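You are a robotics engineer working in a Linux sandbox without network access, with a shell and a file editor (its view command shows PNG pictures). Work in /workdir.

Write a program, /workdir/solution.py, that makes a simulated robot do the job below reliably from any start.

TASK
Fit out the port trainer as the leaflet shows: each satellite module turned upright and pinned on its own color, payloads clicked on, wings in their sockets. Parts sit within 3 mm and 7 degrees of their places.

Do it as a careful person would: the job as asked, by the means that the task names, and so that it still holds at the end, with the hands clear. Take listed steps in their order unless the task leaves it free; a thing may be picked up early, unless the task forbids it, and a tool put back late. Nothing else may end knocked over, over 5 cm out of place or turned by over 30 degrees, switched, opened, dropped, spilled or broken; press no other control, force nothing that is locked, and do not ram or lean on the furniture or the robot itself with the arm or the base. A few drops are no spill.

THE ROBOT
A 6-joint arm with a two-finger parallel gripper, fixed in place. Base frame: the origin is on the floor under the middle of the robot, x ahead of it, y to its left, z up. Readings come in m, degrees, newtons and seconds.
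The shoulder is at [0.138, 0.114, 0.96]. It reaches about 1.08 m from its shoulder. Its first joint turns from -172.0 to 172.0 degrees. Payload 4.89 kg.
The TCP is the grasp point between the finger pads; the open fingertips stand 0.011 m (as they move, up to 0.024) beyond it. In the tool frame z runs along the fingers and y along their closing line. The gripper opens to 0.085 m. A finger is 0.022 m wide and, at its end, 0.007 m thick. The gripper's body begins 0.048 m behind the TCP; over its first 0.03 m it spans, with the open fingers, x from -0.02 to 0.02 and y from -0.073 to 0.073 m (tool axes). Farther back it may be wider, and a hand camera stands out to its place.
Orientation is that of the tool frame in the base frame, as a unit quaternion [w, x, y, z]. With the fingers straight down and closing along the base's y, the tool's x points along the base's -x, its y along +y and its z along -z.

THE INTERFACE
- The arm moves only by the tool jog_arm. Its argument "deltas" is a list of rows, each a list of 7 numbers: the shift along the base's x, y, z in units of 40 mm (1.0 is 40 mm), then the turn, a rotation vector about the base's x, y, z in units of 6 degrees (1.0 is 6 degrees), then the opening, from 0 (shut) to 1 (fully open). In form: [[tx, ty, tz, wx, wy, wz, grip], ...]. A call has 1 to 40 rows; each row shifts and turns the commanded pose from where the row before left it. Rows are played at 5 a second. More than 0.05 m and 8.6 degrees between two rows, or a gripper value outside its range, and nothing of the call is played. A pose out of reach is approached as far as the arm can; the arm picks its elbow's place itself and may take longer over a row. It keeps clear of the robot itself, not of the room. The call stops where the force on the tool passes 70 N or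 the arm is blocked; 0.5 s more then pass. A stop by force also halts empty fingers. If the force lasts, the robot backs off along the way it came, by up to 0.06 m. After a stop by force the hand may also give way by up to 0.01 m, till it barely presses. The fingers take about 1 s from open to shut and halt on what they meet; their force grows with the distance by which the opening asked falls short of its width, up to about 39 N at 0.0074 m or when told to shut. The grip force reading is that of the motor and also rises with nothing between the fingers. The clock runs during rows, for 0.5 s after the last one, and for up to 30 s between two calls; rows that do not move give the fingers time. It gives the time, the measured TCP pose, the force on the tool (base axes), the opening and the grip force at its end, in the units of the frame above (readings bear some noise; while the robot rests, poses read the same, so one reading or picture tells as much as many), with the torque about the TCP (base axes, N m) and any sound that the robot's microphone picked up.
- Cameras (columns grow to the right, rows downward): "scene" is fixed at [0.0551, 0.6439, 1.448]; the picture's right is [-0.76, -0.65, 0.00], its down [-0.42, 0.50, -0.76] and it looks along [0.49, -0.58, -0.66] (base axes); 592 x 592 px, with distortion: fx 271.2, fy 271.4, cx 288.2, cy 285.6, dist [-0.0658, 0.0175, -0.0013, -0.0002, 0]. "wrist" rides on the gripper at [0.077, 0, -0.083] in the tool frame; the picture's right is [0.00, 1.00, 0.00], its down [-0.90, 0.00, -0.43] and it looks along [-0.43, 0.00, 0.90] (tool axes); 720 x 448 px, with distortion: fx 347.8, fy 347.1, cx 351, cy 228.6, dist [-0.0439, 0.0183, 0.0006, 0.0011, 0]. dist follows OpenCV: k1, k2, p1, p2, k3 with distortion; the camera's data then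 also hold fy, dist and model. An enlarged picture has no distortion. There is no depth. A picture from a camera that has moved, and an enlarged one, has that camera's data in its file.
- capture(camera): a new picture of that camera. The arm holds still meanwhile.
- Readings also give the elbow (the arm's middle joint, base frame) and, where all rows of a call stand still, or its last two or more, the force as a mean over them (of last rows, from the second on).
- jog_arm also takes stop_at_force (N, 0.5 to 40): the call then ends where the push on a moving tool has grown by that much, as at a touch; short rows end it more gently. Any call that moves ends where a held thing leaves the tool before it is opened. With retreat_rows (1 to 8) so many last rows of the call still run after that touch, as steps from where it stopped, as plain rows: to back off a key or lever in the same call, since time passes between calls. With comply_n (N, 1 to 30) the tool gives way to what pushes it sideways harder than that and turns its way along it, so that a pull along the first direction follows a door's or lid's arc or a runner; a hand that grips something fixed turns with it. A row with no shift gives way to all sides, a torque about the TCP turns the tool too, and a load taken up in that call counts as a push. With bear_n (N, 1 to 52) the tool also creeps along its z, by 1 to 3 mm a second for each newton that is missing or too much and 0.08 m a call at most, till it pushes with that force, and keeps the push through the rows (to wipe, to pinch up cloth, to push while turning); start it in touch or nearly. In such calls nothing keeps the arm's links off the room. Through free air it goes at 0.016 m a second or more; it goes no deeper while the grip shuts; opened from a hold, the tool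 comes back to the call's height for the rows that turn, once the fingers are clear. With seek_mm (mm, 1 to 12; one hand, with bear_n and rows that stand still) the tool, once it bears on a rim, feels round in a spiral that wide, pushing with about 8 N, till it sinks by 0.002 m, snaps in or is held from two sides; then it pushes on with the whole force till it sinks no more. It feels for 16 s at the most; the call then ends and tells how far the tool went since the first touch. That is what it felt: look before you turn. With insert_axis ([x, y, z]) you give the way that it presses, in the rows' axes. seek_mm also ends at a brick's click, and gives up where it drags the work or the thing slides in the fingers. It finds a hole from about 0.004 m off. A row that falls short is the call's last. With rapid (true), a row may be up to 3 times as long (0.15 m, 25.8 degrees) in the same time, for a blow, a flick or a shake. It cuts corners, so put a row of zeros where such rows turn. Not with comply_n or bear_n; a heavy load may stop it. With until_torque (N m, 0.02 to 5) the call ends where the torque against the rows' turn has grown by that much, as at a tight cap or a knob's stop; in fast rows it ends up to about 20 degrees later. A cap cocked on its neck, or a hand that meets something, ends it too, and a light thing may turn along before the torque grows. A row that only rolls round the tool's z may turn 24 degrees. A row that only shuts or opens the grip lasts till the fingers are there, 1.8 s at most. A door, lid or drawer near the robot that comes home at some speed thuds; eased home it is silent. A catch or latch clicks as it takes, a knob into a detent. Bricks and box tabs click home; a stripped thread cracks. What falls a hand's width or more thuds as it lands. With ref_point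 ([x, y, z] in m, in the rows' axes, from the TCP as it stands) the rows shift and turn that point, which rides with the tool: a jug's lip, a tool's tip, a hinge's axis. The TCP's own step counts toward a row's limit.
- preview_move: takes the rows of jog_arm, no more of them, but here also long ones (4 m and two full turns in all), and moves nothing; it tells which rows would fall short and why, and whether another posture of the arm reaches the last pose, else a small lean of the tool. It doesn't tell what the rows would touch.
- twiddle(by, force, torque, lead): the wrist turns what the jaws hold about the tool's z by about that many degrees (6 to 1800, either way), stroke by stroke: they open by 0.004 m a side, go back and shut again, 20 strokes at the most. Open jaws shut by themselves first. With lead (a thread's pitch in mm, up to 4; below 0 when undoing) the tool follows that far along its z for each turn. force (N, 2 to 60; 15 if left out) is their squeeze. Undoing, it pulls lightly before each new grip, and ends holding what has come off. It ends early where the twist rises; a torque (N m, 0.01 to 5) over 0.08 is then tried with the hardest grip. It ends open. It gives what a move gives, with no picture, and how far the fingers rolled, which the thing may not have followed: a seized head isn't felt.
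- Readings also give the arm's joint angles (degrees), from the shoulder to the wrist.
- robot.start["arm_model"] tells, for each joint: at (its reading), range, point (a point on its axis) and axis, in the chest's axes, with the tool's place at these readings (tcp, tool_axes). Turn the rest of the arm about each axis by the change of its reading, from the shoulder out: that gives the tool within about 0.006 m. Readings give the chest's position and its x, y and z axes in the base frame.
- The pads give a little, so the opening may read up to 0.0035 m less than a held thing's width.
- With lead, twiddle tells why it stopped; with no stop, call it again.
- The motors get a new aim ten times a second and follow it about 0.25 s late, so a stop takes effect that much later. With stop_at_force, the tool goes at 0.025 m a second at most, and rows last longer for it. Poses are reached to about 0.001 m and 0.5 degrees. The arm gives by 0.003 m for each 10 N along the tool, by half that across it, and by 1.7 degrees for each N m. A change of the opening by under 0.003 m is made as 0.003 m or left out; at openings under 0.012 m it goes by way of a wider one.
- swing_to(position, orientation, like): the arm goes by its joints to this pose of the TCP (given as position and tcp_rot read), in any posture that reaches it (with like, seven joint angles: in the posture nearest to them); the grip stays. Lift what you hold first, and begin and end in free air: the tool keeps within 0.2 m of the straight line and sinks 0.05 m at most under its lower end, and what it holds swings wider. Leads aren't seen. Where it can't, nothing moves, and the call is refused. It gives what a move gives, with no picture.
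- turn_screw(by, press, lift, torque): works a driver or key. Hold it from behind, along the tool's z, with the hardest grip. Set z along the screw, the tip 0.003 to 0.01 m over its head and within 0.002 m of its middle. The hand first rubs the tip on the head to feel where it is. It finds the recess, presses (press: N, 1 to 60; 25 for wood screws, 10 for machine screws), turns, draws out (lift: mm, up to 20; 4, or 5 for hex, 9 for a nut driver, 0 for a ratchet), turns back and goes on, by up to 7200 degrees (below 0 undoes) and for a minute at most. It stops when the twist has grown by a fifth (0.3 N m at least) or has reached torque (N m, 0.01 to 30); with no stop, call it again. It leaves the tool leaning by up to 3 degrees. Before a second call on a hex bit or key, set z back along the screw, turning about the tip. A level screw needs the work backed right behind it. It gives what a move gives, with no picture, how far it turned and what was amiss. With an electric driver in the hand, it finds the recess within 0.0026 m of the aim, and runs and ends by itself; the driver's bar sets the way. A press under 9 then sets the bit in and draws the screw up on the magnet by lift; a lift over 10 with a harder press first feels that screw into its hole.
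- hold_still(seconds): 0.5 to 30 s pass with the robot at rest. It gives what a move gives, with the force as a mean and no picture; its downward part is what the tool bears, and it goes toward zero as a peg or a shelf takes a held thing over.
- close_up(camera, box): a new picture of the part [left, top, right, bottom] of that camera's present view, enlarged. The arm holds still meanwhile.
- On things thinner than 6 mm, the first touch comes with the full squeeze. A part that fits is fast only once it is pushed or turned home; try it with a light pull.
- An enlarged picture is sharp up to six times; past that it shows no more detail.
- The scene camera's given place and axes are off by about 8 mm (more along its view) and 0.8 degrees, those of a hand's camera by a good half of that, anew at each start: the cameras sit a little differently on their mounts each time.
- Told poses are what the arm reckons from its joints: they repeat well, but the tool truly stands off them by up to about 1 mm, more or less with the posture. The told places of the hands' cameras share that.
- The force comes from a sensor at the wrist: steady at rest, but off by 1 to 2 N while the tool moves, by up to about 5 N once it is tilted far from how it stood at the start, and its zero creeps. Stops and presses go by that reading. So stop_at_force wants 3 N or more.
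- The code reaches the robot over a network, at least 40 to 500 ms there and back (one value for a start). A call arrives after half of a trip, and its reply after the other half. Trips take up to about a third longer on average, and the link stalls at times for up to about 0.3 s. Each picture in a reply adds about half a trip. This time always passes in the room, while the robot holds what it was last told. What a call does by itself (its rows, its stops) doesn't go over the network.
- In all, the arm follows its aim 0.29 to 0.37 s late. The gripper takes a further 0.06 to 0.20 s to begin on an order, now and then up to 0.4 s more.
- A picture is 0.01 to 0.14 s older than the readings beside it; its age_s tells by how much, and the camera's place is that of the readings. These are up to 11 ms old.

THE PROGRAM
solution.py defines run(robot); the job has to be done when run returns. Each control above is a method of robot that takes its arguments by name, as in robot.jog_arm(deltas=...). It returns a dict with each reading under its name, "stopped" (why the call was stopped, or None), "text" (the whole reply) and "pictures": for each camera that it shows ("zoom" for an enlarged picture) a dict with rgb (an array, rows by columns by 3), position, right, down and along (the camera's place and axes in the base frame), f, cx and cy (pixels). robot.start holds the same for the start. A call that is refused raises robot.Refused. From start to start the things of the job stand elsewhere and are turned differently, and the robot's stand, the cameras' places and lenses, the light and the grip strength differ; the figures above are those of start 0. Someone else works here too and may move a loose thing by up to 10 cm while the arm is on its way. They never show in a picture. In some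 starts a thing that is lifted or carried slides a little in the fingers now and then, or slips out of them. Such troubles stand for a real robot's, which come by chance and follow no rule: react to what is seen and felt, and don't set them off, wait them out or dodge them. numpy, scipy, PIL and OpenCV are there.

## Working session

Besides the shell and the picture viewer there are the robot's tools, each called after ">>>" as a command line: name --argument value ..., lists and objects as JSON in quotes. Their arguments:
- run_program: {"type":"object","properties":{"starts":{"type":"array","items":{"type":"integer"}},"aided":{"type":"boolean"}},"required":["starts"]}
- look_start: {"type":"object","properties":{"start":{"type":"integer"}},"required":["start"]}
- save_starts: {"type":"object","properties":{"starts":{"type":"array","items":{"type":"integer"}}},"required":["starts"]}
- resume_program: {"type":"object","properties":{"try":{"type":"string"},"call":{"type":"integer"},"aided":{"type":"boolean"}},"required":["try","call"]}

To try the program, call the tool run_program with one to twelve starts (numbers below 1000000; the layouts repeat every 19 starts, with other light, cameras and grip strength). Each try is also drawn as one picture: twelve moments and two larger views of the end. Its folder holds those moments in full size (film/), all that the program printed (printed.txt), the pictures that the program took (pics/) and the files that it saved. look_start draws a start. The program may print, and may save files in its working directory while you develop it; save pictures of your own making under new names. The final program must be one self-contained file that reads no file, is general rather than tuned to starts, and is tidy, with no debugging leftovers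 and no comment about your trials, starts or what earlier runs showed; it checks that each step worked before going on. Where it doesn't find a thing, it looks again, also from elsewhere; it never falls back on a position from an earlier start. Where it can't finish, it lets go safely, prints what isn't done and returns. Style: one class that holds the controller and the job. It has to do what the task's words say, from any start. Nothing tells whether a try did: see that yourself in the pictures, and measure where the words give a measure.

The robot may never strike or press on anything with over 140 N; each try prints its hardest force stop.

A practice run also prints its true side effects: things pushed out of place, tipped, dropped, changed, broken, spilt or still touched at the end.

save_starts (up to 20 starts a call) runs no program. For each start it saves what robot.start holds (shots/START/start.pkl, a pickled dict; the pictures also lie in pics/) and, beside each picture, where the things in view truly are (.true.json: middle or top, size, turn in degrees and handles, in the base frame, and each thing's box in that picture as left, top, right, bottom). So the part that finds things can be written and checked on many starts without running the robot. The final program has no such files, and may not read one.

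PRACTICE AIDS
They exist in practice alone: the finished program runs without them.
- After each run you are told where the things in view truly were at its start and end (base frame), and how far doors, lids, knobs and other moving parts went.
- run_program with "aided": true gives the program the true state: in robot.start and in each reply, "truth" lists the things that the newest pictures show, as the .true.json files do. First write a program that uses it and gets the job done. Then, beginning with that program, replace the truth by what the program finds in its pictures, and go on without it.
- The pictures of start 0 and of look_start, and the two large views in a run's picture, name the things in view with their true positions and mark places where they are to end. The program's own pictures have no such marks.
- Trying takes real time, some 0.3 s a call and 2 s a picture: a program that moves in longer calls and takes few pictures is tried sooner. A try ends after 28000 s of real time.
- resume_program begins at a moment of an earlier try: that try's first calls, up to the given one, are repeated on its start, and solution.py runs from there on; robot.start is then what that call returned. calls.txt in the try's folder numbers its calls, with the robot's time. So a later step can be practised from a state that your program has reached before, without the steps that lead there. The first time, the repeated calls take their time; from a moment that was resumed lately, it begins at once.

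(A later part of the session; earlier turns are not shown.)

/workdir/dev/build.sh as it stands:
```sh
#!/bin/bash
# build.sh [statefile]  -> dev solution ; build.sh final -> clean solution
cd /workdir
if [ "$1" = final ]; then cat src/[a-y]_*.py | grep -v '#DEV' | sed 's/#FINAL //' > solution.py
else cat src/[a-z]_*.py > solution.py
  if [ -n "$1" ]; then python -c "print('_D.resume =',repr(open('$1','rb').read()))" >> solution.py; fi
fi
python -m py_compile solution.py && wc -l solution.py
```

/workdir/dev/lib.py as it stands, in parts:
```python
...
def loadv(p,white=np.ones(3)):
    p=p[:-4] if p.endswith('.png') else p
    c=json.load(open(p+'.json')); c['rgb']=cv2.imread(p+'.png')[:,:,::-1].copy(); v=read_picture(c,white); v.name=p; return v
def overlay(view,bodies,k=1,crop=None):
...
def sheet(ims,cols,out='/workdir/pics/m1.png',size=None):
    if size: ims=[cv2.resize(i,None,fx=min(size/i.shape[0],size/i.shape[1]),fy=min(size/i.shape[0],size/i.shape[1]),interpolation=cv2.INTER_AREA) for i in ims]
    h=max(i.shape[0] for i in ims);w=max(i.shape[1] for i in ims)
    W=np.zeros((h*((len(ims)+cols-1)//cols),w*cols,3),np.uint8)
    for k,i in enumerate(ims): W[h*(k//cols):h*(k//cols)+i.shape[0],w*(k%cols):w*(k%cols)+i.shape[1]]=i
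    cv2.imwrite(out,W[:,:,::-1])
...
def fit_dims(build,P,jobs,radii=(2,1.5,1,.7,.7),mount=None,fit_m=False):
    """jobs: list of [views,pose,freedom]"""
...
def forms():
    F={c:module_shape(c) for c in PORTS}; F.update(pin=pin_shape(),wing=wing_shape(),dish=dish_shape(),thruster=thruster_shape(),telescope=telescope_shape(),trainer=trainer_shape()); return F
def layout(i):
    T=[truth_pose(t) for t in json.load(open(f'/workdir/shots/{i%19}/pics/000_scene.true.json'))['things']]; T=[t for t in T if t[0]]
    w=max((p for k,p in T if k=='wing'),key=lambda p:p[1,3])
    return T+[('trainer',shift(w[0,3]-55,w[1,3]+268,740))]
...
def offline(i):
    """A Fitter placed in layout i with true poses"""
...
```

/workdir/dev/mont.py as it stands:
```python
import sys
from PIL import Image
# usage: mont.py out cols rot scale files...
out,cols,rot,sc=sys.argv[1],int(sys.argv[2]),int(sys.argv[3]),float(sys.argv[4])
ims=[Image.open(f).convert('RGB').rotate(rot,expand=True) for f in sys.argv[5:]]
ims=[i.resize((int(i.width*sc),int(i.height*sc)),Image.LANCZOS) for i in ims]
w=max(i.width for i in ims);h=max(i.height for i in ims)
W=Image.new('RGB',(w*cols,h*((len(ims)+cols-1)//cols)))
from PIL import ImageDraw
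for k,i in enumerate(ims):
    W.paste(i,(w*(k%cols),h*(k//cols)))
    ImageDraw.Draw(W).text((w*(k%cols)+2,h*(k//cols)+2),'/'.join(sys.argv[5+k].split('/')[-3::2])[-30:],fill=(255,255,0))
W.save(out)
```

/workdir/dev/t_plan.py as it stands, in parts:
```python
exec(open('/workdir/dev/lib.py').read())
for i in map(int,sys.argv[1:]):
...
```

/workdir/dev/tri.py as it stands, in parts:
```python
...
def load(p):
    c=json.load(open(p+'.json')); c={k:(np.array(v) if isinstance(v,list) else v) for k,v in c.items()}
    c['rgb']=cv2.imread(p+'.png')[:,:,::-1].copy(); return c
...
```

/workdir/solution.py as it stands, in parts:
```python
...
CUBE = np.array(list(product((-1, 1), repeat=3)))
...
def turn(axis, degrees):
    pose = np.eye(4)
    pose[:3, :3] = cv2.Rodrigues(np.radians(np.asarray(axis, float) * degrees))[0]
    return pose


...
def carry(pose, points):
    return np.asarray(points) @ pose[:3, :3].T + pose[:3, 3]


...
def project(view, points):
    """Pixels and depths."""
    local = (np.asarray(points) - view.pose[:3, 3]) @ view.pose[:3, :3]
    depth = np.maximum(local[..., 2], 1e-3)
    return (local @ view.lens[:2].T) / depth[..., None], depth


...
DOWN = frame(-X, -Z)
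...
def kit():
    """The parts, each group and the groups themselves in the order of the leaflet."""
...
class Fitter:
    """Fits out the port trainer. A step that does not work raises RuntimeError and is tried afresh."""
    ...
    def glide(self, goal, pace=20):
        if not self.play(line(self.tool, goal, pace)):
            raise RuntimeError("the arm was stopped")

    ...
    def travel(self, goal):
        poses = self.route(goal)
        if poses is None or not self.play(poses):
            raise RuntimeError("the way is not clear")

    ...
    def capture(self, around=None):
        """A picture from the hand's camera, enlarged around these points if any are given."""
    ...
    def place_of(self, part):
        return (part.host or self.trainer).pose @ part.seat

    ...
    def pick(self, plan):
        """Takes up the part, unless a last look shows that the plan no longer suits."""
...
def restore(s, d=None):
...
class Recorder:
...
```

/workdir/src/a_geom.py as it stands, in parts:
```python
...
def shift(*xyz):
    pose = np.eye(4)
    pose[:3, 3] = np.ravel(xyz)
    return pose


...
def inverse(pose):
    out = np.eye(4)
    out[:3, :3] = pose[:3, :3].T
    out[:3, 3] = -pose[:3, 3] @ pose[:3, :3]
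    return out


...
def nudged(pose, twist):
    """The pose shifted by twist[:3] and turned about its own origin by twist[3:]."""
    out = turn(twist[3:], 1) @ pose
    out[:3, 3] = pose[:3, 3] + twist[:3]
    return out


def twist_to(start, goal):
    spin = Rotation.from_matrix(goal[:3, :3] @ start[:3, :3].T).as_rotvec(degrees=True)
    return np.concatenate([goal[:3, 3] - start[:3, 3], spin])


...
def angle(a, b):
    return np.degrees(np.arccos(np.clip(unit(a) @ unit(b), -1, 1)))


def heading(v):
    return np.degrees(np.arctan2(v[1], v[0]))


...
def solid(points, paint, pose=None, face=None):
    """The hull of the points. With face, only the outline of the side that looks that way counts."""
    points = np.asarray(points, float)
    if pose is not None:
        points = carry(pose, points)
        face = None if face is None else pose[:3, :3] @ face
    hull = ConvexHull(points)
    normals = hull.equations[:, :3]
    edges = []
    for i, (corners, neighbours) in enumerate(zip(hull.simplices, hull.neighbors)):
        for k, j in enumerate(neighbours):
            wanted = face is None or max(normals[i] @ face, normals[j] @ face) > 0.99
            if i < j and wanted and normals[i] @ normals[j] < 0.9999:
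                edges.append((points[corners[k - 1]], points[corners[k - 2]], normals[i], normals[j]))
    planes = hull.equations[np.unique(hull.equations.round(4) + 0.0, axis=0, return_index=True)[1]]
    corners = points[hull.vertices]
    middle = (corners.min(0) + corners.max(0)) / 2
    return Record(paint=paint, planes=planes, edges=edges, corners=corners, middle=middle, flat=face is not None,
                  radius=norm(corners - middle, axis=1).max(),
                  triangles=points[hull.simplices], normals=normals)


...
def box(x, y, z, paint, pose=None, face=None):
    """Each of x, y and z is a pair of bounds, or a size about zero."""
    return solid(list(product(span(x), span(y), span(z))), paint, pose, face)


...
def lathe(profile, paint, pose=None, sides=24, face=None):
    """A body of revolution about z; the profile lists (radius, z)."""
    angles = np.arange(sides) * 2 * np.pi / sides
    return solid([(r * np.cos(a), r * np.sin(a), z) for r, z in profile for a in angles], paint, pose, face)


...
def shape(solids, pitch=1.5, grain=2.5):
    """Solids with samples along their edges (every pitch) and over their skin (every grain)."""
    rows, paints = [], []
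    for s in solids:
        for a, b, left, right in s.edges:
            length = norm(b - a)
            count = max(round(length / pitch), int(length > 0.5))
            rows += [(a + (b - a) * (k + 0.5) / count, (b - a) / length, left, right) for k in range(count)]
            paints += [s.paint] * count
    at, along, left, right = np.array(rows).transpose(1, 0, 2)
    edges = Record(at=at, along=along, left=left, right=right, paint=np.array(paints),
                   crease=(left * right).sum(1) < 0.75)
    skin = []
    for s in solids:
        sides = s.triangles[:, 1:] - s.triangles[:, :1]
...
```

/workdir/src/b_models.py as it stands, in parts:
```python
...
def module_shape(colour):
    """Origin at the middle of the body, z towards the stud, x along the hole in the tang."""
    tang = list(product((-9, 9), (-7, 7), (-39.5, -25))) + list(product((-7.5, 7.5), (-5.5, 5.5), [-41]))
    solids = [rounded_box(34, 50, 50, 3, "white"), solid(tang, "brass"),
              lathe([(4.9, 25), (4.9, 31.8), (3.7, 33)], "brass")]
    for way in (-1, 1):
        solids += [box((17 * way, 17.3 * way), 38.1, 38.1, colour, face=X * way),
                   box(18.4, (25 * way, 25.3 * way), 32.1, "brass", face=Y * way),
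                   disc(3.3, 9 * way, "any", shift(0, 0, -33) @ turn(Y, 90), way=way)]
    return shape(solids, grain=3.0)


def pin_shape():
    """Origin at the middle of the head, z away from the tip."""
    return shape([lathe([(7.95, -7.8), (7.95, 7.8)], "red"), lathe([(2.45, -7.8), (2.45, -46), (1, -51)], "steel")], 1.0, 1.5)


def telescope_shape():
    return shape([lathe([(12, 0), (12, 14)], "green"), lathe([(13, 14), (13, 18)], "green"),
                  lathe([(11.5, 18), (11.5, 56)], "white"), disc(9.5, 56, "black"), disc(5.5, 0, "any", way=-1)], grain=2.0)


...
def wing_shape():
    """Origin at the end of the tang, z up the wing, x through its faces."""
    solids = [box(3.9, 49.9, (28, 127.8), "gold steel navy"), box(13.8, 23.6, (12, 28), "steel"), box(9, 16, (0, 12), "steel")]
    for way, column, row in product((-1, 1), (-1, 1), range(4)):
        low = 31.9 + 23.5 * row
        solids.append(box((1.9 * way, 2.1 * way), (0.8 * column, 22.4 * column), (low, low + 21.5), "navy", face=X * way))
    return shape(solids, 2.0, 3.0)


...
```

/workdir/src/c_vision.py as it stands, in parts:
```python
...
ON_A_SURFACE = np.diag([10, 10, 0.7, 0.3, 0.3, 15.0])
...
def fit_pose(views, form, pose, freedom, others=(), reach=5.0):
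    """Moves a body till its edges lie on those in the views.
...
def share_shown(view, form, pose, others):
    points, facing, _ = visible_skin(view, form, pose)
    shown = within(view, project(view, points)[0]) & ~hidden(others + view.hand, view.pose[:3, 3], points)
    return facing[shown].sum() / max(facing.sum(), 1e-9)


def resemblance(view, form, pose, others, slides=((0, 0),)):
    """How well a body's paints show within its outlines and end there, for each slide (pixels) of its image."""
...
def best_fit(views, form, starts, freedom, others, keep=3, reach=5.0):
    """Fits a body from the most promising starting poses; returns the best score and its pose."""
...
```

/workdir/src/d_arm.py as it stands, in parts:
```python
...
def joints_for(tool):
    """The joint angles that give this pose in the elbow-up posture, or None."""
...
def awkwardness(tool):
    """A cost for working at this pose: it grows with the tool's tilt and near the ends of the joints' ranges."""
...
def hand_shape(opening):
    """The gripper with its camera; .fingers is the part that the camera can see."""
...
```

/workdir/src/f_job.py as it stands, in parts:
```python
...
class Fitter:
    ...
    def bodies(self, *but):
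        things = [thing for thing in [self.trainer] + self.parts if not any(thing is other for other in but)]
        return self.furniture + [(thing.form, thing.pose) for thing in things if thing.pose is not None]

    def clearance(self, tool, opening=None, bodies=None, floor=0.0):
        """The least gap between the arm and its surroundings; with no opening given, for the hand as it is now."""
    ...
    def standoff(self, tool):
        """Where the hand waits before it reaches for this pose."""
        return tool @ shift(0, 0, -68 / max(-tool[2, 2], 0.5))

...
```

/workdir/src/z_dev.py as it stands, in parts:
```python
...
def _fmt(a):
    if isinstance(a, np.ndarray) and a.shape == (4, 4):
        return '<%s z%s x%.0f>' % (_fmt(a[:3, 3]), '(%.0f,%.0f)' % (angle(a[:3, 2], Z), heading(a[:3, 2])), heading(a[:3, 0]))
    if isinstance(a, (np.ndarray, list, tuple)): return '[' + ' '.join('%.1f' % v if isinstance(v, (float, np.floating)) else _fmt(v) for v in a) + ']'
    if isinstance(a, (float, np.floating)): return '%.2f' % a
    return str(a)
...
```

```bash
cd /workdir && cut -c1-150 runs/007_start0/log.txt | grep -v 'spot' | sed -n '/^134/,$p' | sed 's/the force on the tool changed.*/FORCE/'; for s in 1 2 4; do tail -n 3 runs/007_start$s/log.txt | cut -c1-250; done; ls runs/007_start0 | grep png | tr '\n' ' '; cd runs/007_start0; python ../../dev/mont.py ../../pics/m1.png 3 0 0.9 o056_load.png o068_load.png o114_load.png o124_pick.png o130_load.png $(ls o*load.png | tail -1); python -c "
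import pickle
f=open('replies.pkl','rb')
while 1:
    c,n,k,o=pickle.load(f)
    if c in(72,): print(o['text'],[a for a in o]); break
"
```

```text
134 373s    reply stopped in row 9: FORCE
134 373s pressed [0.7 -29.0 -0.9 -0.2 -0.0 0.1]
141 388s pushed [-0.7 5.5 0.0 0.1 0.2 -0.1]
143 390s check green pin 0.00
150 412s review telescope 0.39
150 412s review left wing 0.33
152 417s review right wing 0.19
164 453s TROUBLE the green pin is not in sight
171 478s review telescope 0.38
185 526s TROUBLE the green pin is not in sight
192 552s review telescope 0.39
206 601s TROUBLE the green pin is not in sight
213 627s review telescope 0.38
227 674s TROUBLE the green pin is not in sight
234 698s review telescope 0.38
248 745s TROUBLE the green pin is not in sight
255 769s review telescope 0.38
269 816s TROUBLE the green pin is not in sight
276 840s review telescope 0.39
290 889s TROUBLE the green pin is not in sight
291 890s plan blue pin 2.83 lean 100 16 True [-40.8 30.0 126.5 171.9 76.9 -39.5] [5.2 40.6 83.7 125.2 80.0 95.1]
294 899s pick blue pin 0.79 [-0.1 0.2 -0.4 0.0 0.0 -0.6] <[593.1 -201.4 750.3] z(120,180) x-0>
296 910s reached [0.2 -0.5 -0.2 -0.0 -0.2 0.2]
297 911s width 16.10
300 923s load blue pin 0.76 [0.2 0.0 0.5 0.0 1.9 -0.3] 16.10
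300 923s host 0.69 [0.2 -0.3 -0.0 0.0 -0.0 -0.0]
302 926s before [-0.6 0.1 -0.1 0.2 -0.1 -0.1]
303 928s    reply stopped in row 9: FORCE
303 928s entered 0.91 [0.1 0.0 -0.1 0.6 -0.0 -0.1]
305 930s load blue pin 0.79 [-1.0 -0.0 0.7 -0.0 0.7 0.1] 16.10
305 930s host 0.64 [0.2 -0.5 0.2 0.0 -0.0 0.0]
307 932s before [-0.2 -0.2 -0.6 -0.2 0.1 0.3]
308 935s entered 1.63 [0.1 0.0 1.0 0.2 0.0 0.0]
310 936s load blue pin 0.82 [0.1 0.0 0.5 -0.0 0.5 0.1] 16.10
310 936s host 0.65 [0.1 -0.5 0.1 0.0 -0.0 0.0]
312 938s before [-0.2 0.9 0.4 0.0 0.2 -0.3]
313 941s entered 1.51 [-0.6 -0.0 0.3 0.6 -0.0 0.3]
314 942s TROUBLE the blue pin does not go in
110 347s width 50.00
112 352s    reply stopped in row 8: the held thing left the tool; the commanded pose is now the measured one [heard: thud] [2.4 1.1 -1.5]
112 352s TROUBLE the way is not clear
25 103s width 50.00
27 107s    reply stopped in row 5: the held thing left the tool; the commanded pose is now the measured one [] [0.7 0.1 0.2]
27 107s TROUBLE the way is not clear
53 178s width 49.90
55 183s    reply stopped in row 14: the held thing left the tool; the commanded pose is now the measured one [] [0.7 0.3 -0.1]
55 183s TROUBLE the way is not clear
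film.png o019_survey.png o050_pick.png o056_load.png o062_pick.png o068_load.png o075_check.png o078_pick.png o084_load.png o091_check.png o093_pick.png o099_load.png o106_check.png o108_pick.png o114_load.png o121_check.png o124_pick.png o130_load.png o143_check.png o294_pick.png o300_load.png o305_load.png o310_load.png clock: 219.2
position: [0.7455, 0.0207, 0.8467]
tcp_rot: [0.27, 0.654, 0.655, -0.267]
contact_force: [0.4, 1.0, 2.5]
moment: [0.04, 0.01, -0.01]
gripper_width: 0.0499
gripper_force: 37.8
joint angles: [4.7, 43.2, 0.0, 85.2, 124.1, 134.4, 96.3]
elbow: [0.3489, 0.0309, 1.2701]
joints allow a turn about the tool's z of: [80.0, -270.0]
chest position: [0.0001, 0.0001, 0.9598]
chest axes: [[1.0, 0.0, 0.0], [0.0, 1.0, 0.0], [0.0, 0.0, 1.0]]
stopped in row 17: the force on the tool changed by as much as was asked; the commanded pose now lies on the row's line, as far along as the tool got ['stopped', 'text', 'clock', 'position', 'tcp_rot', 'contact_force', 'moment', 'gripper_width', 'gripper_force', 'joint angles', 'elbow', "joints allow a turn about the tool's z of", 'chest position', 'chest axes', 'stopped in row 17', 'truth']
```

View /workdir/pics/m1.png

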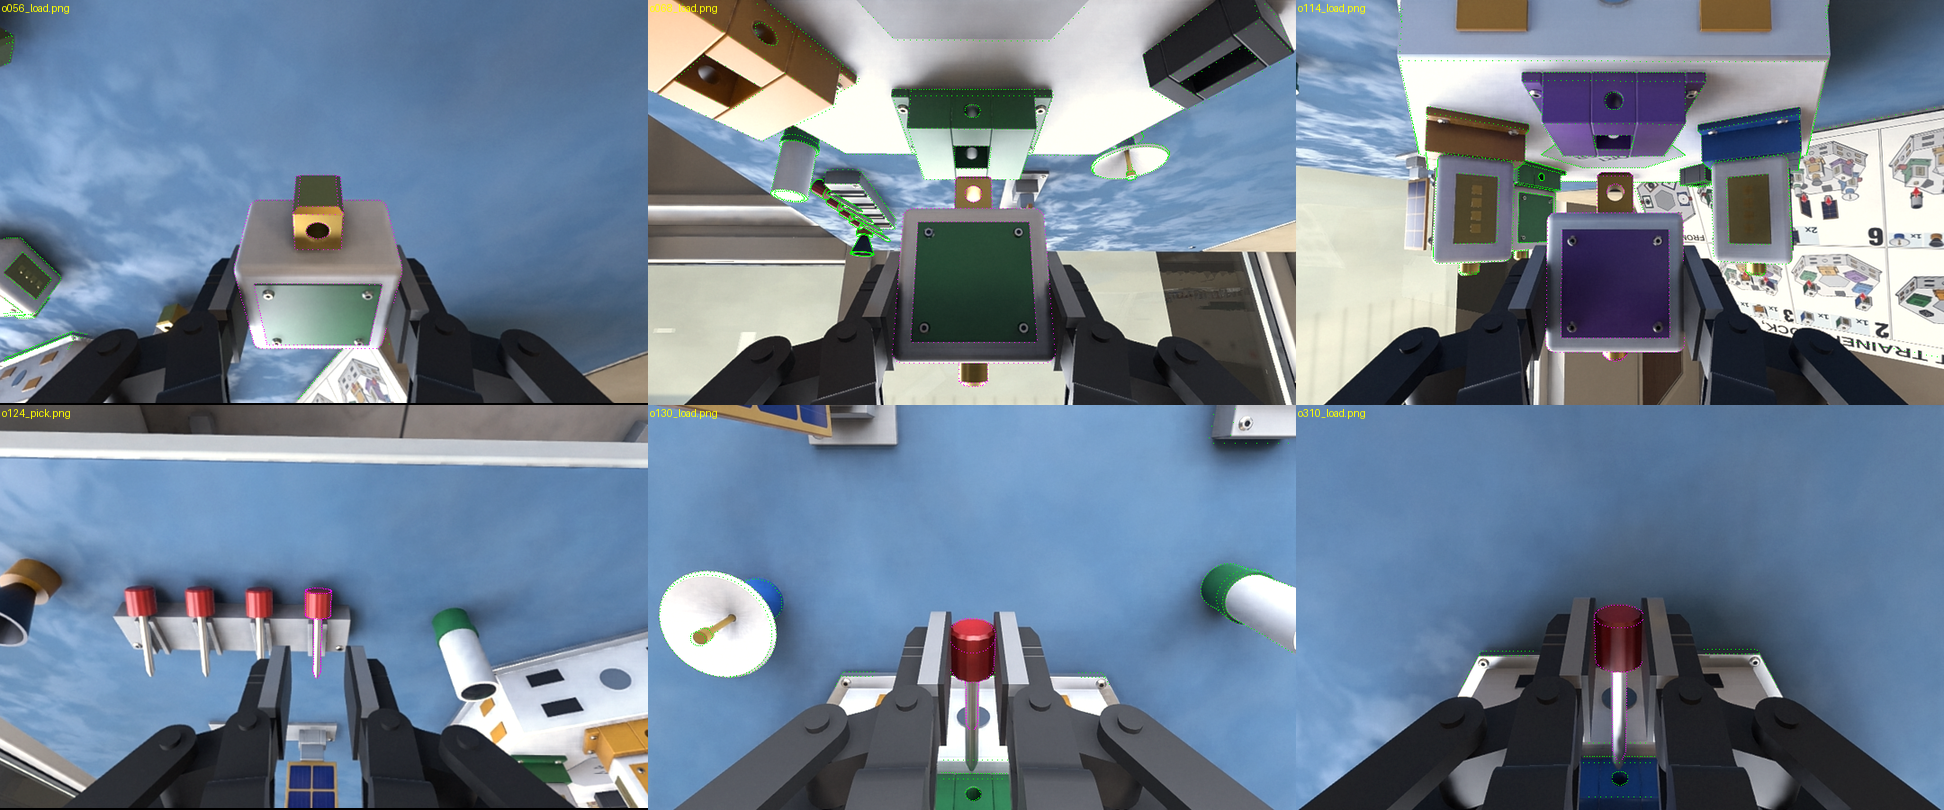

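```bash
cd /workdir && cat >> dev/lib.py <<'EOF'
def replies(d):
    f=open(d+'/replies.pkl','rb'); R={}
    try:
        while 1: c,n,k,o=pickle.load(f); R[c]=(n,k,o)
    except EOFError: return R
def tool_of(o):
    w,x,y,z=o['tcp_rot']; t=shift(1000*np.array(o['position'])); t[:3,:3]=Rotation.from_quat([x,y,z,w]).as_matrix(); return t
EOF
ls runs/007_start0/pics | sed -n '60,70p'; cat > /tmp/t.py <<'EOF'
exec(open('/workdir/dev/lib.py').read())
R=replies('/workdir/runs/007_start0')
for c in (124,130,143,294,300,305,310):
    print(c,R[c][1],[ (t['centre'],t['tilt'],t['yaw']) for t in R[c][2]['truth'] if 'pin' in t['name']], _fmt(tool_of(R[c-1][2])))
for c in (133,134,135,136,137,138,139,140,303,308): print(c,R[c][2]['stopped'],R[c][2]['contact_force'],_fmt(tool_of(R[c][2])))
EOF
python /tmp/t.py; python - <<'EOF'
from PIL import Image
d='/workdir/runs/007_start0/'
ims=[Image.open(d+f).crop((280,200,440,450)).resize((480,750),Image.LANCZOS) for f in ('o130_load.png','o300_load.png','o310_load.png')]
W=Image.new('RGB',(480*3+500,750))
for k,i in enumerate(ims): W.paste(i,(480*k,0))
W.paste(Image.open(d+'o143_check.png').crop((110,0,610,448)),(1440,0))
W.save('/workdir/pics/m1.png')
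EOF
```

```text
097_wrist.png
101_wrist.json
101_wrist.png
108_zoom.json
108_zoom.png
115_wrist.json
115_wrist.png
118_wrist.json
118_wrist.png
125_zoom.json
125_zoom.png
124 {'camera': 'wrist'} [([0.61, -0.166, 0.761], 120, -90.0), ([0.61, -0.202, 0.761], 120, -90.0), ([0.61, -0.238, 0.761], 120, -90.0), ([0.61, -0.274, 0.761], 120, -90.0)] <[557.6 -166.7 836.2] z(160,0) x-179>
130 {'camera': 'wrist', 'box': [55, 77, 652, 448]} [([0.746, -0.051, 0.805], 90, 0.0), ([0.61, -0.202, 0.761], 120, -90.0), ([0.61, -0.238, 0.761], 120, -90.0), ([0.61, -0.274, 0.761], 120, -90.0)] <[745.8 -72.2 824.6] z(170,-89) x-90>
143 {'camera': 'wrist'} [([0.744, -0.054, 0.769], 180, -8.0), ([0.61, -0.202, 0.761], 120, -90.0)] <[744.6 -36.2 868.2] z(180,162) x-90>
294 {'camera': 'wrist'} [([0.744, -0.054, 0.769], 180, -8.0), ([0.61, -0.202, 0.761], 120, -90.0), ([0.61, -0.238, 0.761], 120, -90.0), ([0.61, -0.274, 0.761], 120, -90.0)] <[558.1 -201.4 836.9] z(160,1) x-179>
300 {'camera': 'wrist', 'box': [53, 75, 652, 448]} [([0.744, -0.054, 0.769], 180, -8.0), ([0.745, 0.253, 0.806], 89, -179.0), ([0.61, -0.238, 0.761], 120, -90.0), ([0.61, -0.274, 0.761], 120, -90.0)] <[745.4 273.7 824.9] z(170,90) x90>
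305 {'camera': 'wrist', 'box': [68, 89, 644, 448]} [([0.744, -0.054, 0.769], 180, -8.0), ([0.745, 0.252, 0.807], 91, -180.0), ([0.61, -0.238, 0.761], 120, -90.0), ([0.61, -0.274, 0.761], 120, -90.0)] <[744.7 272.8 825.5] z(172,89) x90>
310 {'camera': 'wrist', 'box': [77, 101, 634, 448]} [([0.744, -0.054, 0.769], 180, -8.0), ([0.745, 0.249, 0.808], 92, 180.0), ([0.61, -0.238, 0.761], 120, -90.0), ([0.61, -0.274, 0.761], 120, -90.0)] <[745.0 270.3 826.2] z(173,90) x90>
133 None [0.5, -0.7, -0.3] <[744.4 -65.3 824.7] z(168,87) x-90>
134 stopped in row 9: the force on the tool changed by as much as was asked; the commanded pose now lies on the row's line, as far along as the tool got [0.2, -1.9, -0.5] <[745.6 -56.2 824.2] z(169,89) x-90>
135 None [0.2, -0.4, -0.3] <[745.6 -55.8 824.3] z(168,89) x-90>
136 None [0.2, 0.0, -0.8] <[745.4 -67.0 873.5] z(168,89) x-90>
137 None [0.4, -0.1, -1.0] <[745.4 -67.0 873.5] z(168,89) x-90>
138 None [0.6, -0.1, 0.7] <[746.1 -72.6 858.5] z(180,108) x-90>
139 None [0.3, 0.3, 0.4] <[746.2 -72.5 823.9] z(180,-71) x-90>
140 None [0.2, -0.4, -0.2] <[746.5 -39.8 823.8] z(180,162) x-90>
303 stopped in row 9: the force on the tool changed by as much as was asked; the commanded pose now lies on the row's line, as far along as the tool got [0.2, 0.9, 0.2] <[745.2 260.1 825.3] z(171,89) x90>
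308 None [0.7, 8.9, 0.1] <[745.1 260.3 827.4] z(172,89) x90>
```

View /workdir/pics/m1.png

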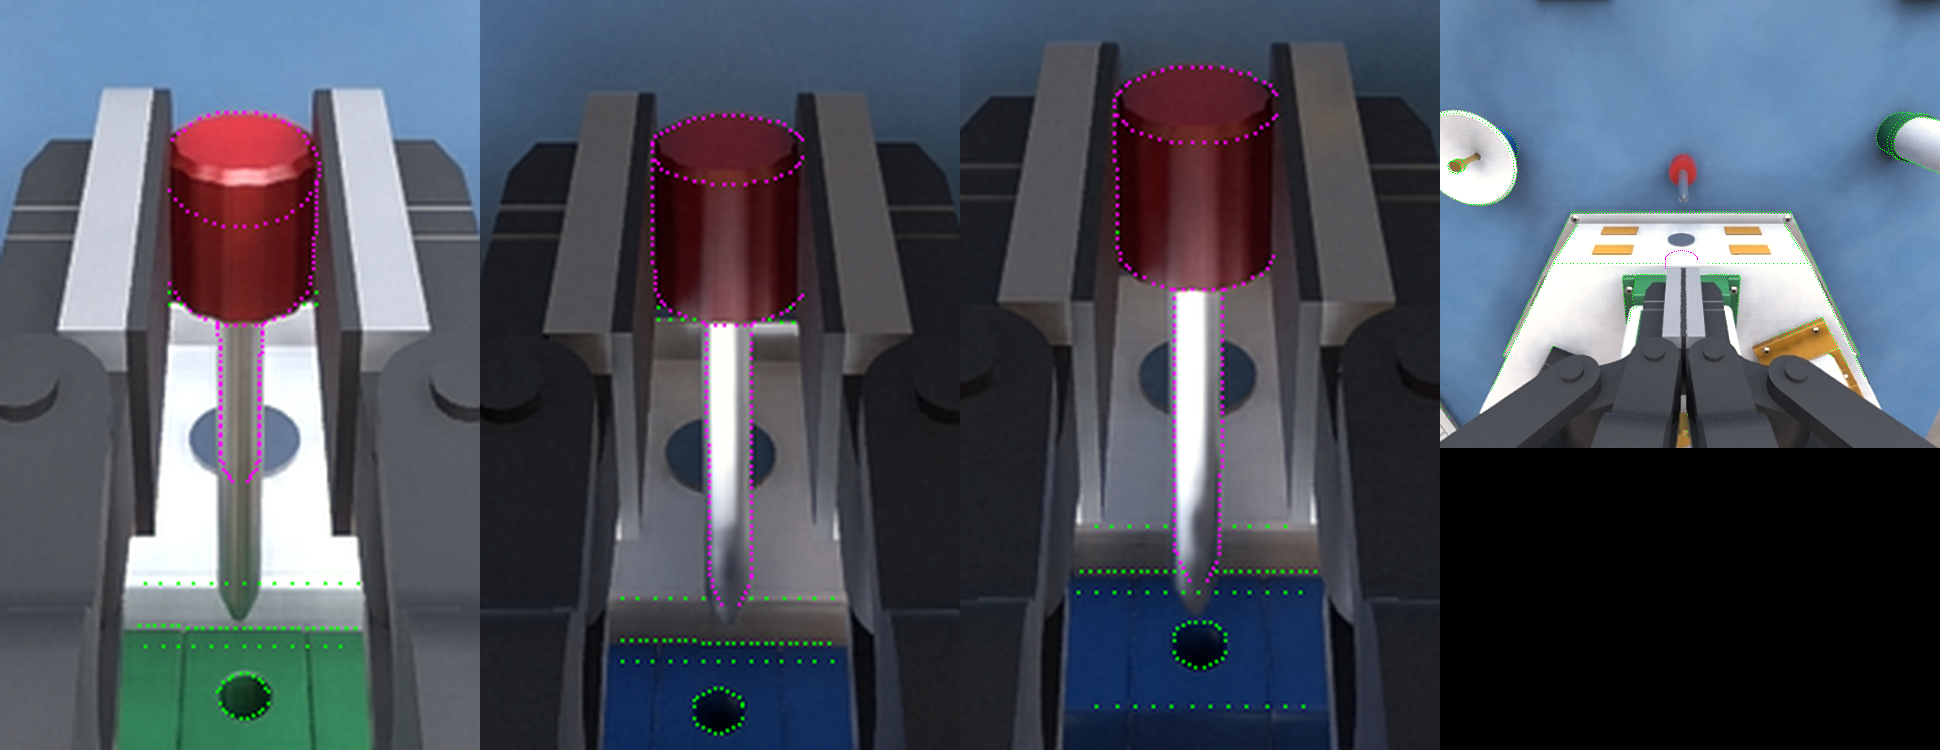

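```bash
cd /workdir && dev/build.sh runs/007_start0/state121.pkl && cat >> solution.py <<'EOF'
def run(robot):
    f=Fitter(Recorder(robot)); restore(f); p=f.kit.pins[0]
    plan=f.plan(p); f.pick(plan); out=f.place_of(p)[:3,2]; L=[]
    for gap in (80,12,4):
        f.travel(shift(out*(p.depth+gap-p.left_out))@plan.place)
        pose=f.tool@f.held.at
        for pts in (carry(pose,p.form.corners),carry(pose,CUBE*8),carry(pose,CUBE*6+[0,0,-49])):
            v=f.capture(pts); L.append((v.rgb.astype(np.uint8),v.lens,v.pose,f.tool,pose))
    _pk.dump(L,open('L.pkl','wb'))
    cam=1000*np.array([0.0551,0.6439,1.448])
    f.travel(shift(550,350,1100)@turn(Z,120)@DOWN)
    f.glide(shift(500,420,1150)@turn(Z,130)@turn(Y,-75)@DOWN,30)
    v=f.capture(); print(project(v,cam))
EOF
```

```text
1402 solution.py
```

>>> resume_program --try "007_start0" --call 121 --aided true

```text
start 0: the program ran to its end; ended at 381 s after 22 calls; force stops 0; side effects: pt pin0 is still touched; picture: runs/008_start0/film.png
truly, at the start (base frame, m): blue satellite module middle [0.603, 0.513, 0.757], turned -100.0 degrees; lock pin middle [0.61, -0.166, 0.761], turned -90.0 degrees; purple satellite module middle [0.774, 0.316, 0.757], turned 51.0 degrees; lock pin middle [0.61, -0.202, 0.761], turned -90.0 degrees; gold satellite module middle [0.63, 0.321, 0.757], turned -144.0 degrees; lock pin middle [0.61, -0.238, 0.761], turned -90.0 degrees; green satellite module middle [0.846, 0.464, 0.757], turned 124.0 degrees; lock pin middle [0.61, -0.274, 0.761], turned -90.0 degrees; solar wing middle [0.8, -0.168, 0.81], turned -90.0 degrees; solar wing middle [0.8, -0.252, 0.81], turned -90.0 degrees; dish antenna middle [0.856, -0.066, 0.762], turned -168.0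 degrees; model thruster middle [0.581, -0.336, 0.761], turned -173.0 degrees; model telescope middle [0.617, -0.074, 0.768], turned -164.0 degrees
truly, at the end (base frame, m): blue satellite module middle [0.745, 0.188, 0.834], turned -180.0 degrees; lock pin middle [0.485, 0.436, 1.169], turned 41.0 degrees; purple satellite module middle [0.669, 0.144, 0.834], turned 60.0 degrees; lock pin middle [0.61, -0.202, 0.761], turned -90.0 degrees; gold satellite module middle [0.669, 0.056, 0.834], turned 120.0 degrees; green satellite module middle [0.745, 0.012, 0.834], turned 0.0 degrees; solar wing middle [0.8, -0.168, 0.81], turned -90.0 degrees; solar wing middle [0.8, -0.252, 0.81], turned -90.0 degrees; model thruster middle [0.581, -0.336, 0.761], turned -173.0 degrees; model telescope middle [0.617, -0.074, 0.768], turned -164.0 degrees
truly, parts that move: second window handle turns from 0 (shut) to 90 (open) degrees: 0 at the start, 0 to 0 on the way, 0 at the end
(array([463.11685654, 366.70655813]), np.float64(611.1688607129964))
```

```bash
cd /workdir && cat > /tmp/t.py <<'EOF'
exec(open('/workdir/dev/lib.py').read())
L=pickle.load(open('/workdir/runs/008_start0/L.pkl','rb'))
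ims=[l[0][:,160:560] for l in L]
ims.append(cv2.imread(sorted(glob.glob('/workdir/runs/008_start0/pics/*wrist.png'))[-1])[:,260:660,::-1])
sheet(ims,5)
EOF
python /tmp/t.py
```

```text
(no output)
```

View /workdir/pics/m1.png

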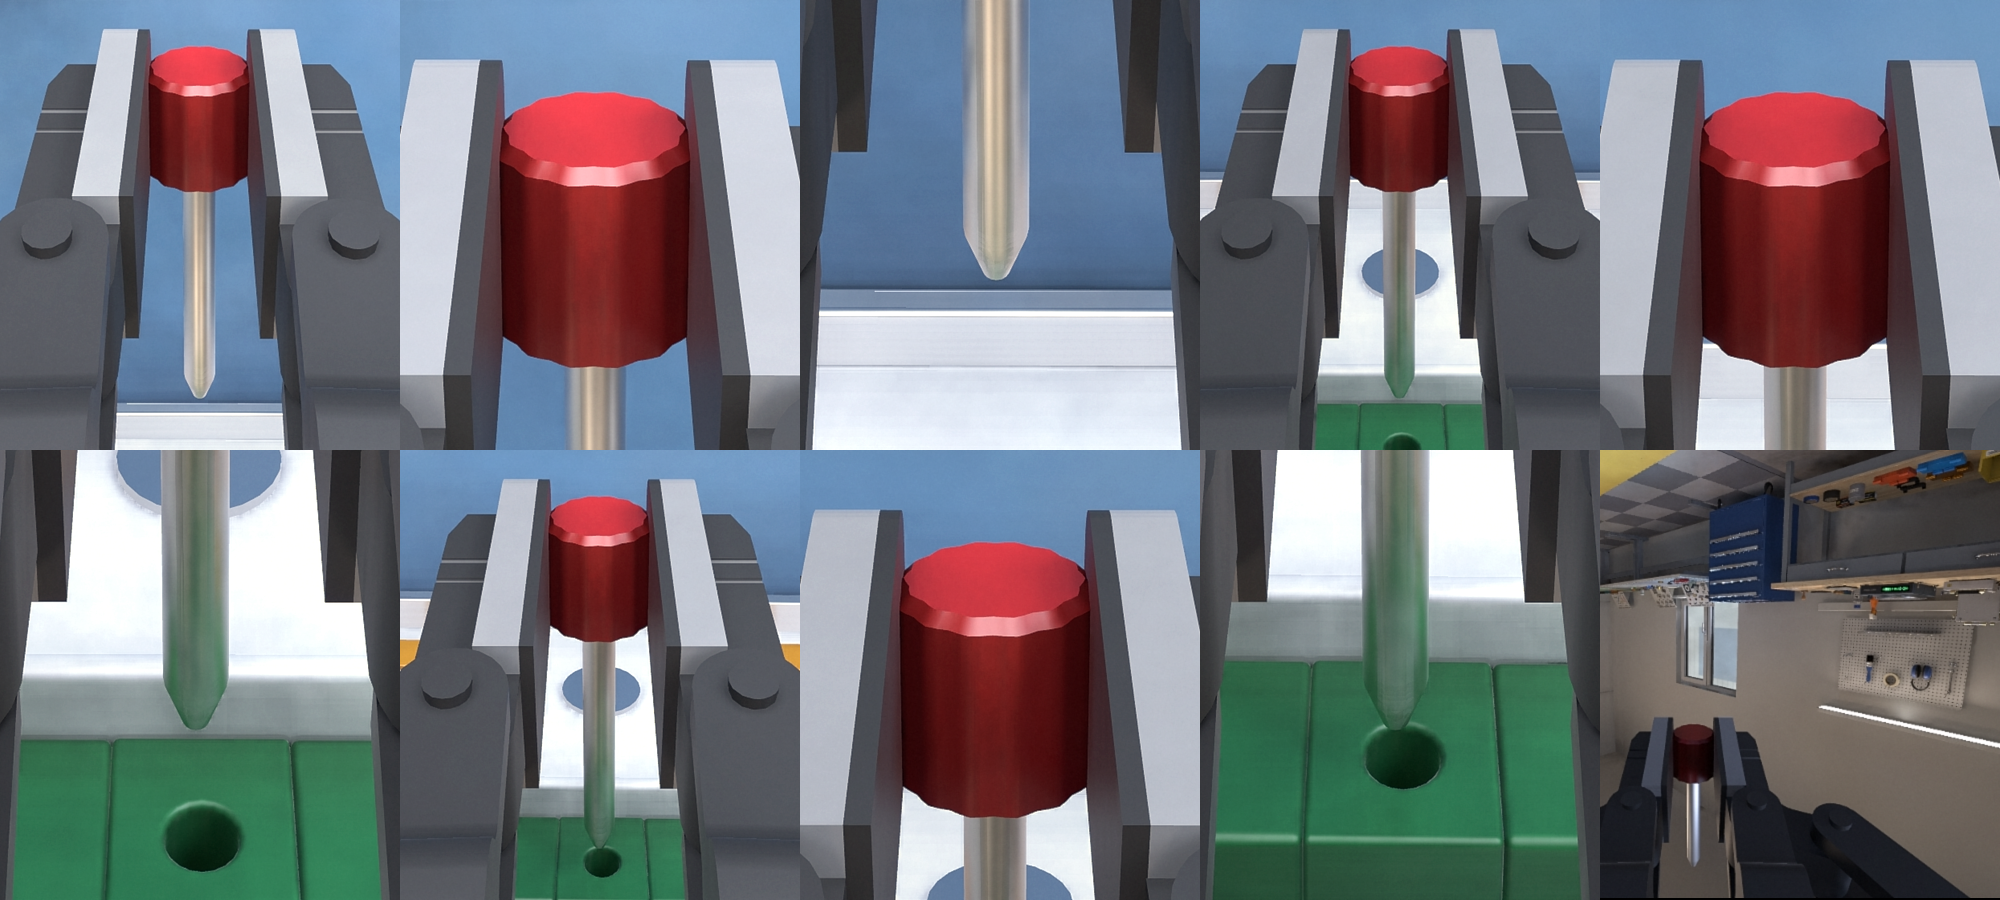

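```bash
cd /workdir && export OMP_NUM_THREADS=1 OPENBLAS_NUM_THREADS=1 && python - <<'EOF'
s=open('src/a_geom.py').read()
s=s.replace("middle=middle, flat=face is not None,","middle=middle, flat=face is not None, detail=1,")
s=s.replace("count = max(round(length / pitch), int(length > 0.5))","count = max(round(length * s.detail / pitch), int(length * s.detail > 0.5))")
open('src/a_geom.py','w').write(s)
EOF
cat >> dev/lib.py <<'EOF'
def run_views(d,state=None):
    R=replies(d); st=pickle.load(open(state or sorted(glob.glob(d+'/state*.pkl'))[0],'rb'))
    files=[f for f in sorted(glob.glob(d+'/pics/*.png')) if not os.path.basename(f).startswith('000')]
    calls=[c for c in R if R[c][0] in('capture','close_up')]; files=files[-len(calls):]
    def get(c):
        v=loadv(files[calls.index(c)],st['white']); v.pose=v.told@st['mount']; o=next(R[k][2] for k in range(c,0,-1) if 'position' in R[k][2])
        v.tool=tool_of(o); v.width=1000*o['gripper_width']; v.hand=[(hand_shape(round(v.width)).fingers,v.tool)]; v.truth=R[c][2].get('truth'); v.zoom=R[c][0]=='close_up'; return v
    return calls,get,st
EOF
cat > /tmp/t.py <<'EOF'
exec(open('/workdir/dev/lib.py').read())
L=pickle.load(open('/workdir/runs/008_start0/L.pkl','rb'))
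V=[Record(rgb=l[0].astype(np.float32),lens=l[1],pose=inverse(l[3])@l[2],told=None,hand=[],maps={}) for l in L]
at=inverse(L[0][3])@L[0][4]
def build(P):
    tip=lathe([(P.rs,P.zt),(P.rt,-51)],'any'); tip.detail=4
    return shape([lathe([(P.r,P.z0),(P.r,P.z1),(P.r2,8)],'red'),lathe([(P.rs,P.z0),(P.rs,P.zt)],'any'),tip],1.0,1.5)
P=dict(r=7.85,z0=-8,z1=7,r2=7,rs=2.5,zt=-47,rt=1)
job=[V,at,np.eye(6)[[0,1,2,3,4,5]]]
P,f,_=fit_dims(build,P,[job],radii=(2,1.5,1,.7,.5,.4,.4))
print(twist_to(at,job[1]))
sheet([overlay(v,[(f,job[1])])[:,160:560] for v in V[:3]],3)
calls,get,st=run_views('/workdir/runs/007_start0'); F=forms()
for c in (3,13,15,17,19,25,27,39,41):
    v=get(c); B=[(F[k],p) for k,p in layout(0)]; s=''
    for i,(k,p) in enumerate(layout(0)):
        if k not in('wing','telescope','thruster'): continue
        o=B[:i]+B[i+1:]; sh=share_shown(v,F[k],p,o)
        if sh>.15:
            q,m=fit_pose([v],F[k],p,ON_A_SURFACE,o,3); s+=f' {k[:3]} {sh:.2f}/{resemblance(v,F[k],q,o)[0]:.2f}/{m:.2f}'
    print(c,s)
EOF
python /tmp/t.py;  python dev/mont.py pics/m2.png 2 0 1 $(ls runs/007_start0/pics/*wrist.png | sed -n '2p;9p;10p;13p')
```

```text
r=7.01(0.05), z0=-6.84(0.11), z1=7.66(1.34), r2=6.94(0.07), rs=2.35(0.02), zt=-47.31(0.22), rt=0.84(0.13)
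[ 3.16 -0.9  -6.82 -3.05  4.85 -0.41]
3  win 1.00/0.48/0.81 win 0.91/0.46/0.74 tel 1.00/0.55/0.68
13 
15 
17  win 1.00/0.59/0.86 win 0.80/0.53/0.76 thr 1.00/0.76/0.56 tel 1.00/0.79/0.79
19  win 0.74/0.53/0.83 win 1.00/0.56/0.86 thr 1.00/0.86/0.48 tel 1.00/0.88/0.85
25  win 1.00/0.62/0.90 win 0.37/0.54/0.79 thr 1.00/0.71/0.84 tel 1.00/0.83/0.85
27  win 0.63/0.54/0.72 thr 1.00/0.72/0.81 tel 1.00/0.73/0.76
39  win 1.00/0.63/0.91 win 0.35/0.53/0.81 thr 1.00/0.74/0.86 tel 1.00/0.84/0.87
41  win 0.61/0.54/0.76 thr 1.00/0.70/0.80 tel 1.00/0.75/0.77
```

View /workdir/pics/m1.png

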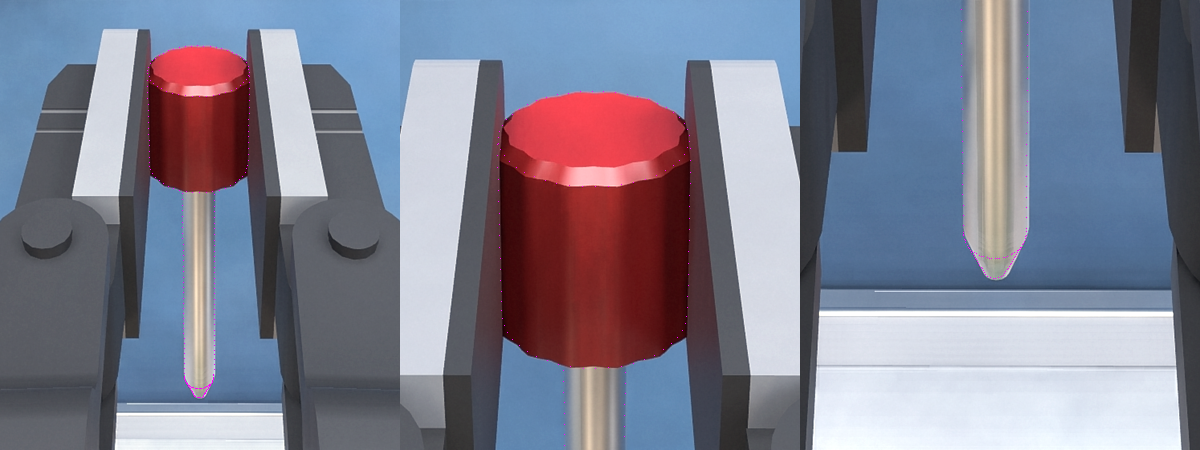

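```bash
cd /workdir && export OMP_NUM_THREADS=1 OPENBLAS_NUM_THREADS=1 && python - <<'EOF'
s=open('src/b_models.py').read()
a=s.index('    return shape([lathe([(7.95'); b=s.index('def telescope_shape')
s=s[:a]+'''    tip = lathe([(2, -44), (2.5, -47), (1, -51)], "any")
    tip.detail = 4
    return shape([lathe([(7.85, -8), (7.85, 7), (6.9, 8)], "red"), lathe([(2.5, -8), (2.5, -47), (1.5, -49)], "steel"), tip], 1.0, 1.5)


'''+s[b:]
a=s.index('    for way, column, row in'); b=s.index('    return shape(solids, 2.0, 3.0)')
s=s[:a]+'''    for way in (-1, 1):
        cells, strips = (1.9 * way, 2.05 * way), (1.9 * way, 2.1 * way)
        solids += [box(cells, 44.8, (31.9, 123.9), "navy", face=X * way), box(strips, 1.6, (31.9, 123.9), "any", face=X * way)]
        solids += [box(strips, 44.8, (z - 1, z + 1), "any", face=X * way) for z in (54.4, 77.9, 101.4)]
'''+s[b:]
open('src/b_models.py','w').write(s)
EOF
cat > /tmp/t.py <<'EOF'
exec(open('/workdir/dev/lib.py').read())
L=pickle.load(open('/workdir/runs/008_start0/L.pkl','rb'))
V=[Record(rgb=l[0].astype(np.float32),lens=l[1],pose=inverse(l[3])@l[2],told=None,hand=[],maps={}) for l in L]
at=inverse(L[0][3])@L[0][4]; f=pin_shape()
for v in V[::3]:
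  for t in (0,4,-4,10,20):
    sc,p=best_fit([v],f,[nudged(at,np.array([0,0,0,0,t,0]))],np.diag([.5,1,4,.7,4,.7]),[]); print(t,round(sc,2),twist_to(at,p),carry(p,[0,0,-51])-carry(at,[0,0,-51]))
for i,name in ((10,'purple module'),(11,'green module'),(11,'telescope'),(14,'dish'),(16,'green module'),(16,'purple module'),(16,'telescope'),(6,'telescope')):
    f=offline(i); p=next(q for q in f.parts if q.name==name); B=f.bodies(p); rows=[]
    for h in p.grips:
        for r in p.turns:
            t=p.pose@r@h.tool
            if t[2,2]<-.2 and joints_for(t) is not None: rows.append((round(min(f.clearance(t,round(h.width),B),f.clearance(t,h.opening,B)),1),round(f.clearance(f.standoff(t),h.opening,B)),round(awkwardness(t),1),h.lean,round(angle(t[:3,2],-Z)),round(heading(t[:3,2])),round(joints_for(t)[2])) if f.clearance(f.standoff(t),h.opening,B)>-1e9 else (-99,))
    print(i,name,_fmt(p.pose),_fmt(twist_to(f.trainer.pose,p.pose)[:2]),len(rows),_fmt(sorted(rows,reverse=True)[:4]))
EOF
python /tmp/t.py
```

```text
0 0.97 [-0.6  -0.73 -0.61 -0.04  0.65  0.06] [-0.69 -0.8  -0.04]
4 0.95 [-0.84 -0.74 -0.15 -0.04  1.66  0.06] [-1.07 -0.8   1.31]
-4 0.96 [-0.45 -0.74 -0.79 -0.04  0.72  0.06] [-0.55 -0.79 -0.16]
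10 0.91 [-0.74 -0.66 -0.45 -0.06 11.01  0.25] [-1.47 -0.88  9.31]
20 0.89 [-0.35 -0.6  -1.33 -0.04 23.39  0.28] [ 0.34 -0.85 19.34]
0 0.78 [-0.54 -0.93 -0.66 -0.02  0.54  0.02] [-0.61 -0.95 -0.19]
4 0.78 [-0.64 -0.93 -0.53 -0.02  0.49  0.02] [-0.71 -0.95 -0.11]
-4 0.77 [-0.38 -0.92 -0.85 -0.02  0.61  0.04] [-0.47 -0.95 -0.31]
10 0.72 [-0.96 -0.91  0.14 -0.05  2.4   0.08] [-1.28 -0.98  2.26]
20 0.77 [-0.39 -0.77 -1.07 -0.1  14.37  0.31] [-0.96 -1.05 11.68]
0 0.76 [-0.53 -0.65 -0.01 -0.05  0.76  0.17] [-0.64 -0.81  0.65]
4 0.76 [-0.63 -0.66  0.12 -0.05  0.75  0.16] [-0.74 -0.81  0.78]
-4 0.76 [-0.38 -0.66 -0.19 -0.05  0.81  0.16] [-0.5  -0.81  0.53]
10 0.75 [-0.84 -0.7   0.52  0.    1.77 -0.  ] [-1.08 -0.69  2.08]
20 0.74 [-0.36 -0.56 -0.4  -0.08 12.15  0.25] [-1.06 -0.79 10.37]
10 purple module <[689.0 224.4 757.0] z(90,6) x6> [-56.0 174.4] 18 [[1.2 20 0.0 -90 0 0 94] [0.1 30 0.4 -135 45 6 120] [-1.1 29 0.2 -120 30 6 115] [-1.4 26 0.1 -105 15 6 106]]
11 green module <[918.6 578.3 757.0] z(90,-25) x-25> [73.6 428.3] 0 []
11 telescope <[665.0 84.0 740.0] z(0,0) x0> [-180.0 -66.0] 467 [[30 30 inf 15 15 -15 115] [30 30 0.7 0 0 0 104] [30 30 0.6 15 15 15 116] [30 30 0.4 -15 15 -150 91]]
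14 dish <[1078.0 -292.0 740.0] z(0,0) x0> [233.0 -342.0] 16 [[-7.1 5 1.3 -45 45 0 20] [-7.1 -4 1.9 45 45 0 20] [-10.7 -5 1.0 -45 45 -15 23] [-12.0 0 inf -45 45 0 15]]
16 green module <[843.0 612.7 757.0] z(90,-4) x-4> [98.0 362.7] 12 [[9.5 30 1.1 120 30 -4 23] [9.5 30 0.8 -120 30 -4 23] [8.0 30 0.7 135 45 -4 34] [8.0 30 0.5 -135 45 -4 34]]
16 purple module <[786.0 421.2 757.0] z(90,3) x3> [41.0 171.2] 26 [[0.6 17 0.0 -90 0 -3 53] [0.4 17 0.9 90 0 -87 53] [-3.1 15 0.9 90 0 -87 53] [-3.1 15 0.0 -90 0 -3 53]]
16 telescope <[828.0 -163.0 740.0] z(0,0) x0> [83.0 -413.0] 370 [[20.2 -13 0.4 -30 30 90 57] [20.2 -13 0.2 30 30 90 57] [19.4 -5 0.4 -30 30 75 67] [19.4 -5 0.3 30 30 75 67]]
6 telescope <[529.0 -423.0 740.0] z(0,0) x0> [-116.0 -73.0] 458 [[11.9 30 1.0 60 60 30 105] [10.5 30 0.6 -45 45 30 107] [10.5 30 0.5 45 45 30 107] [9.4 30 0.3 30 30 30 106]]
```

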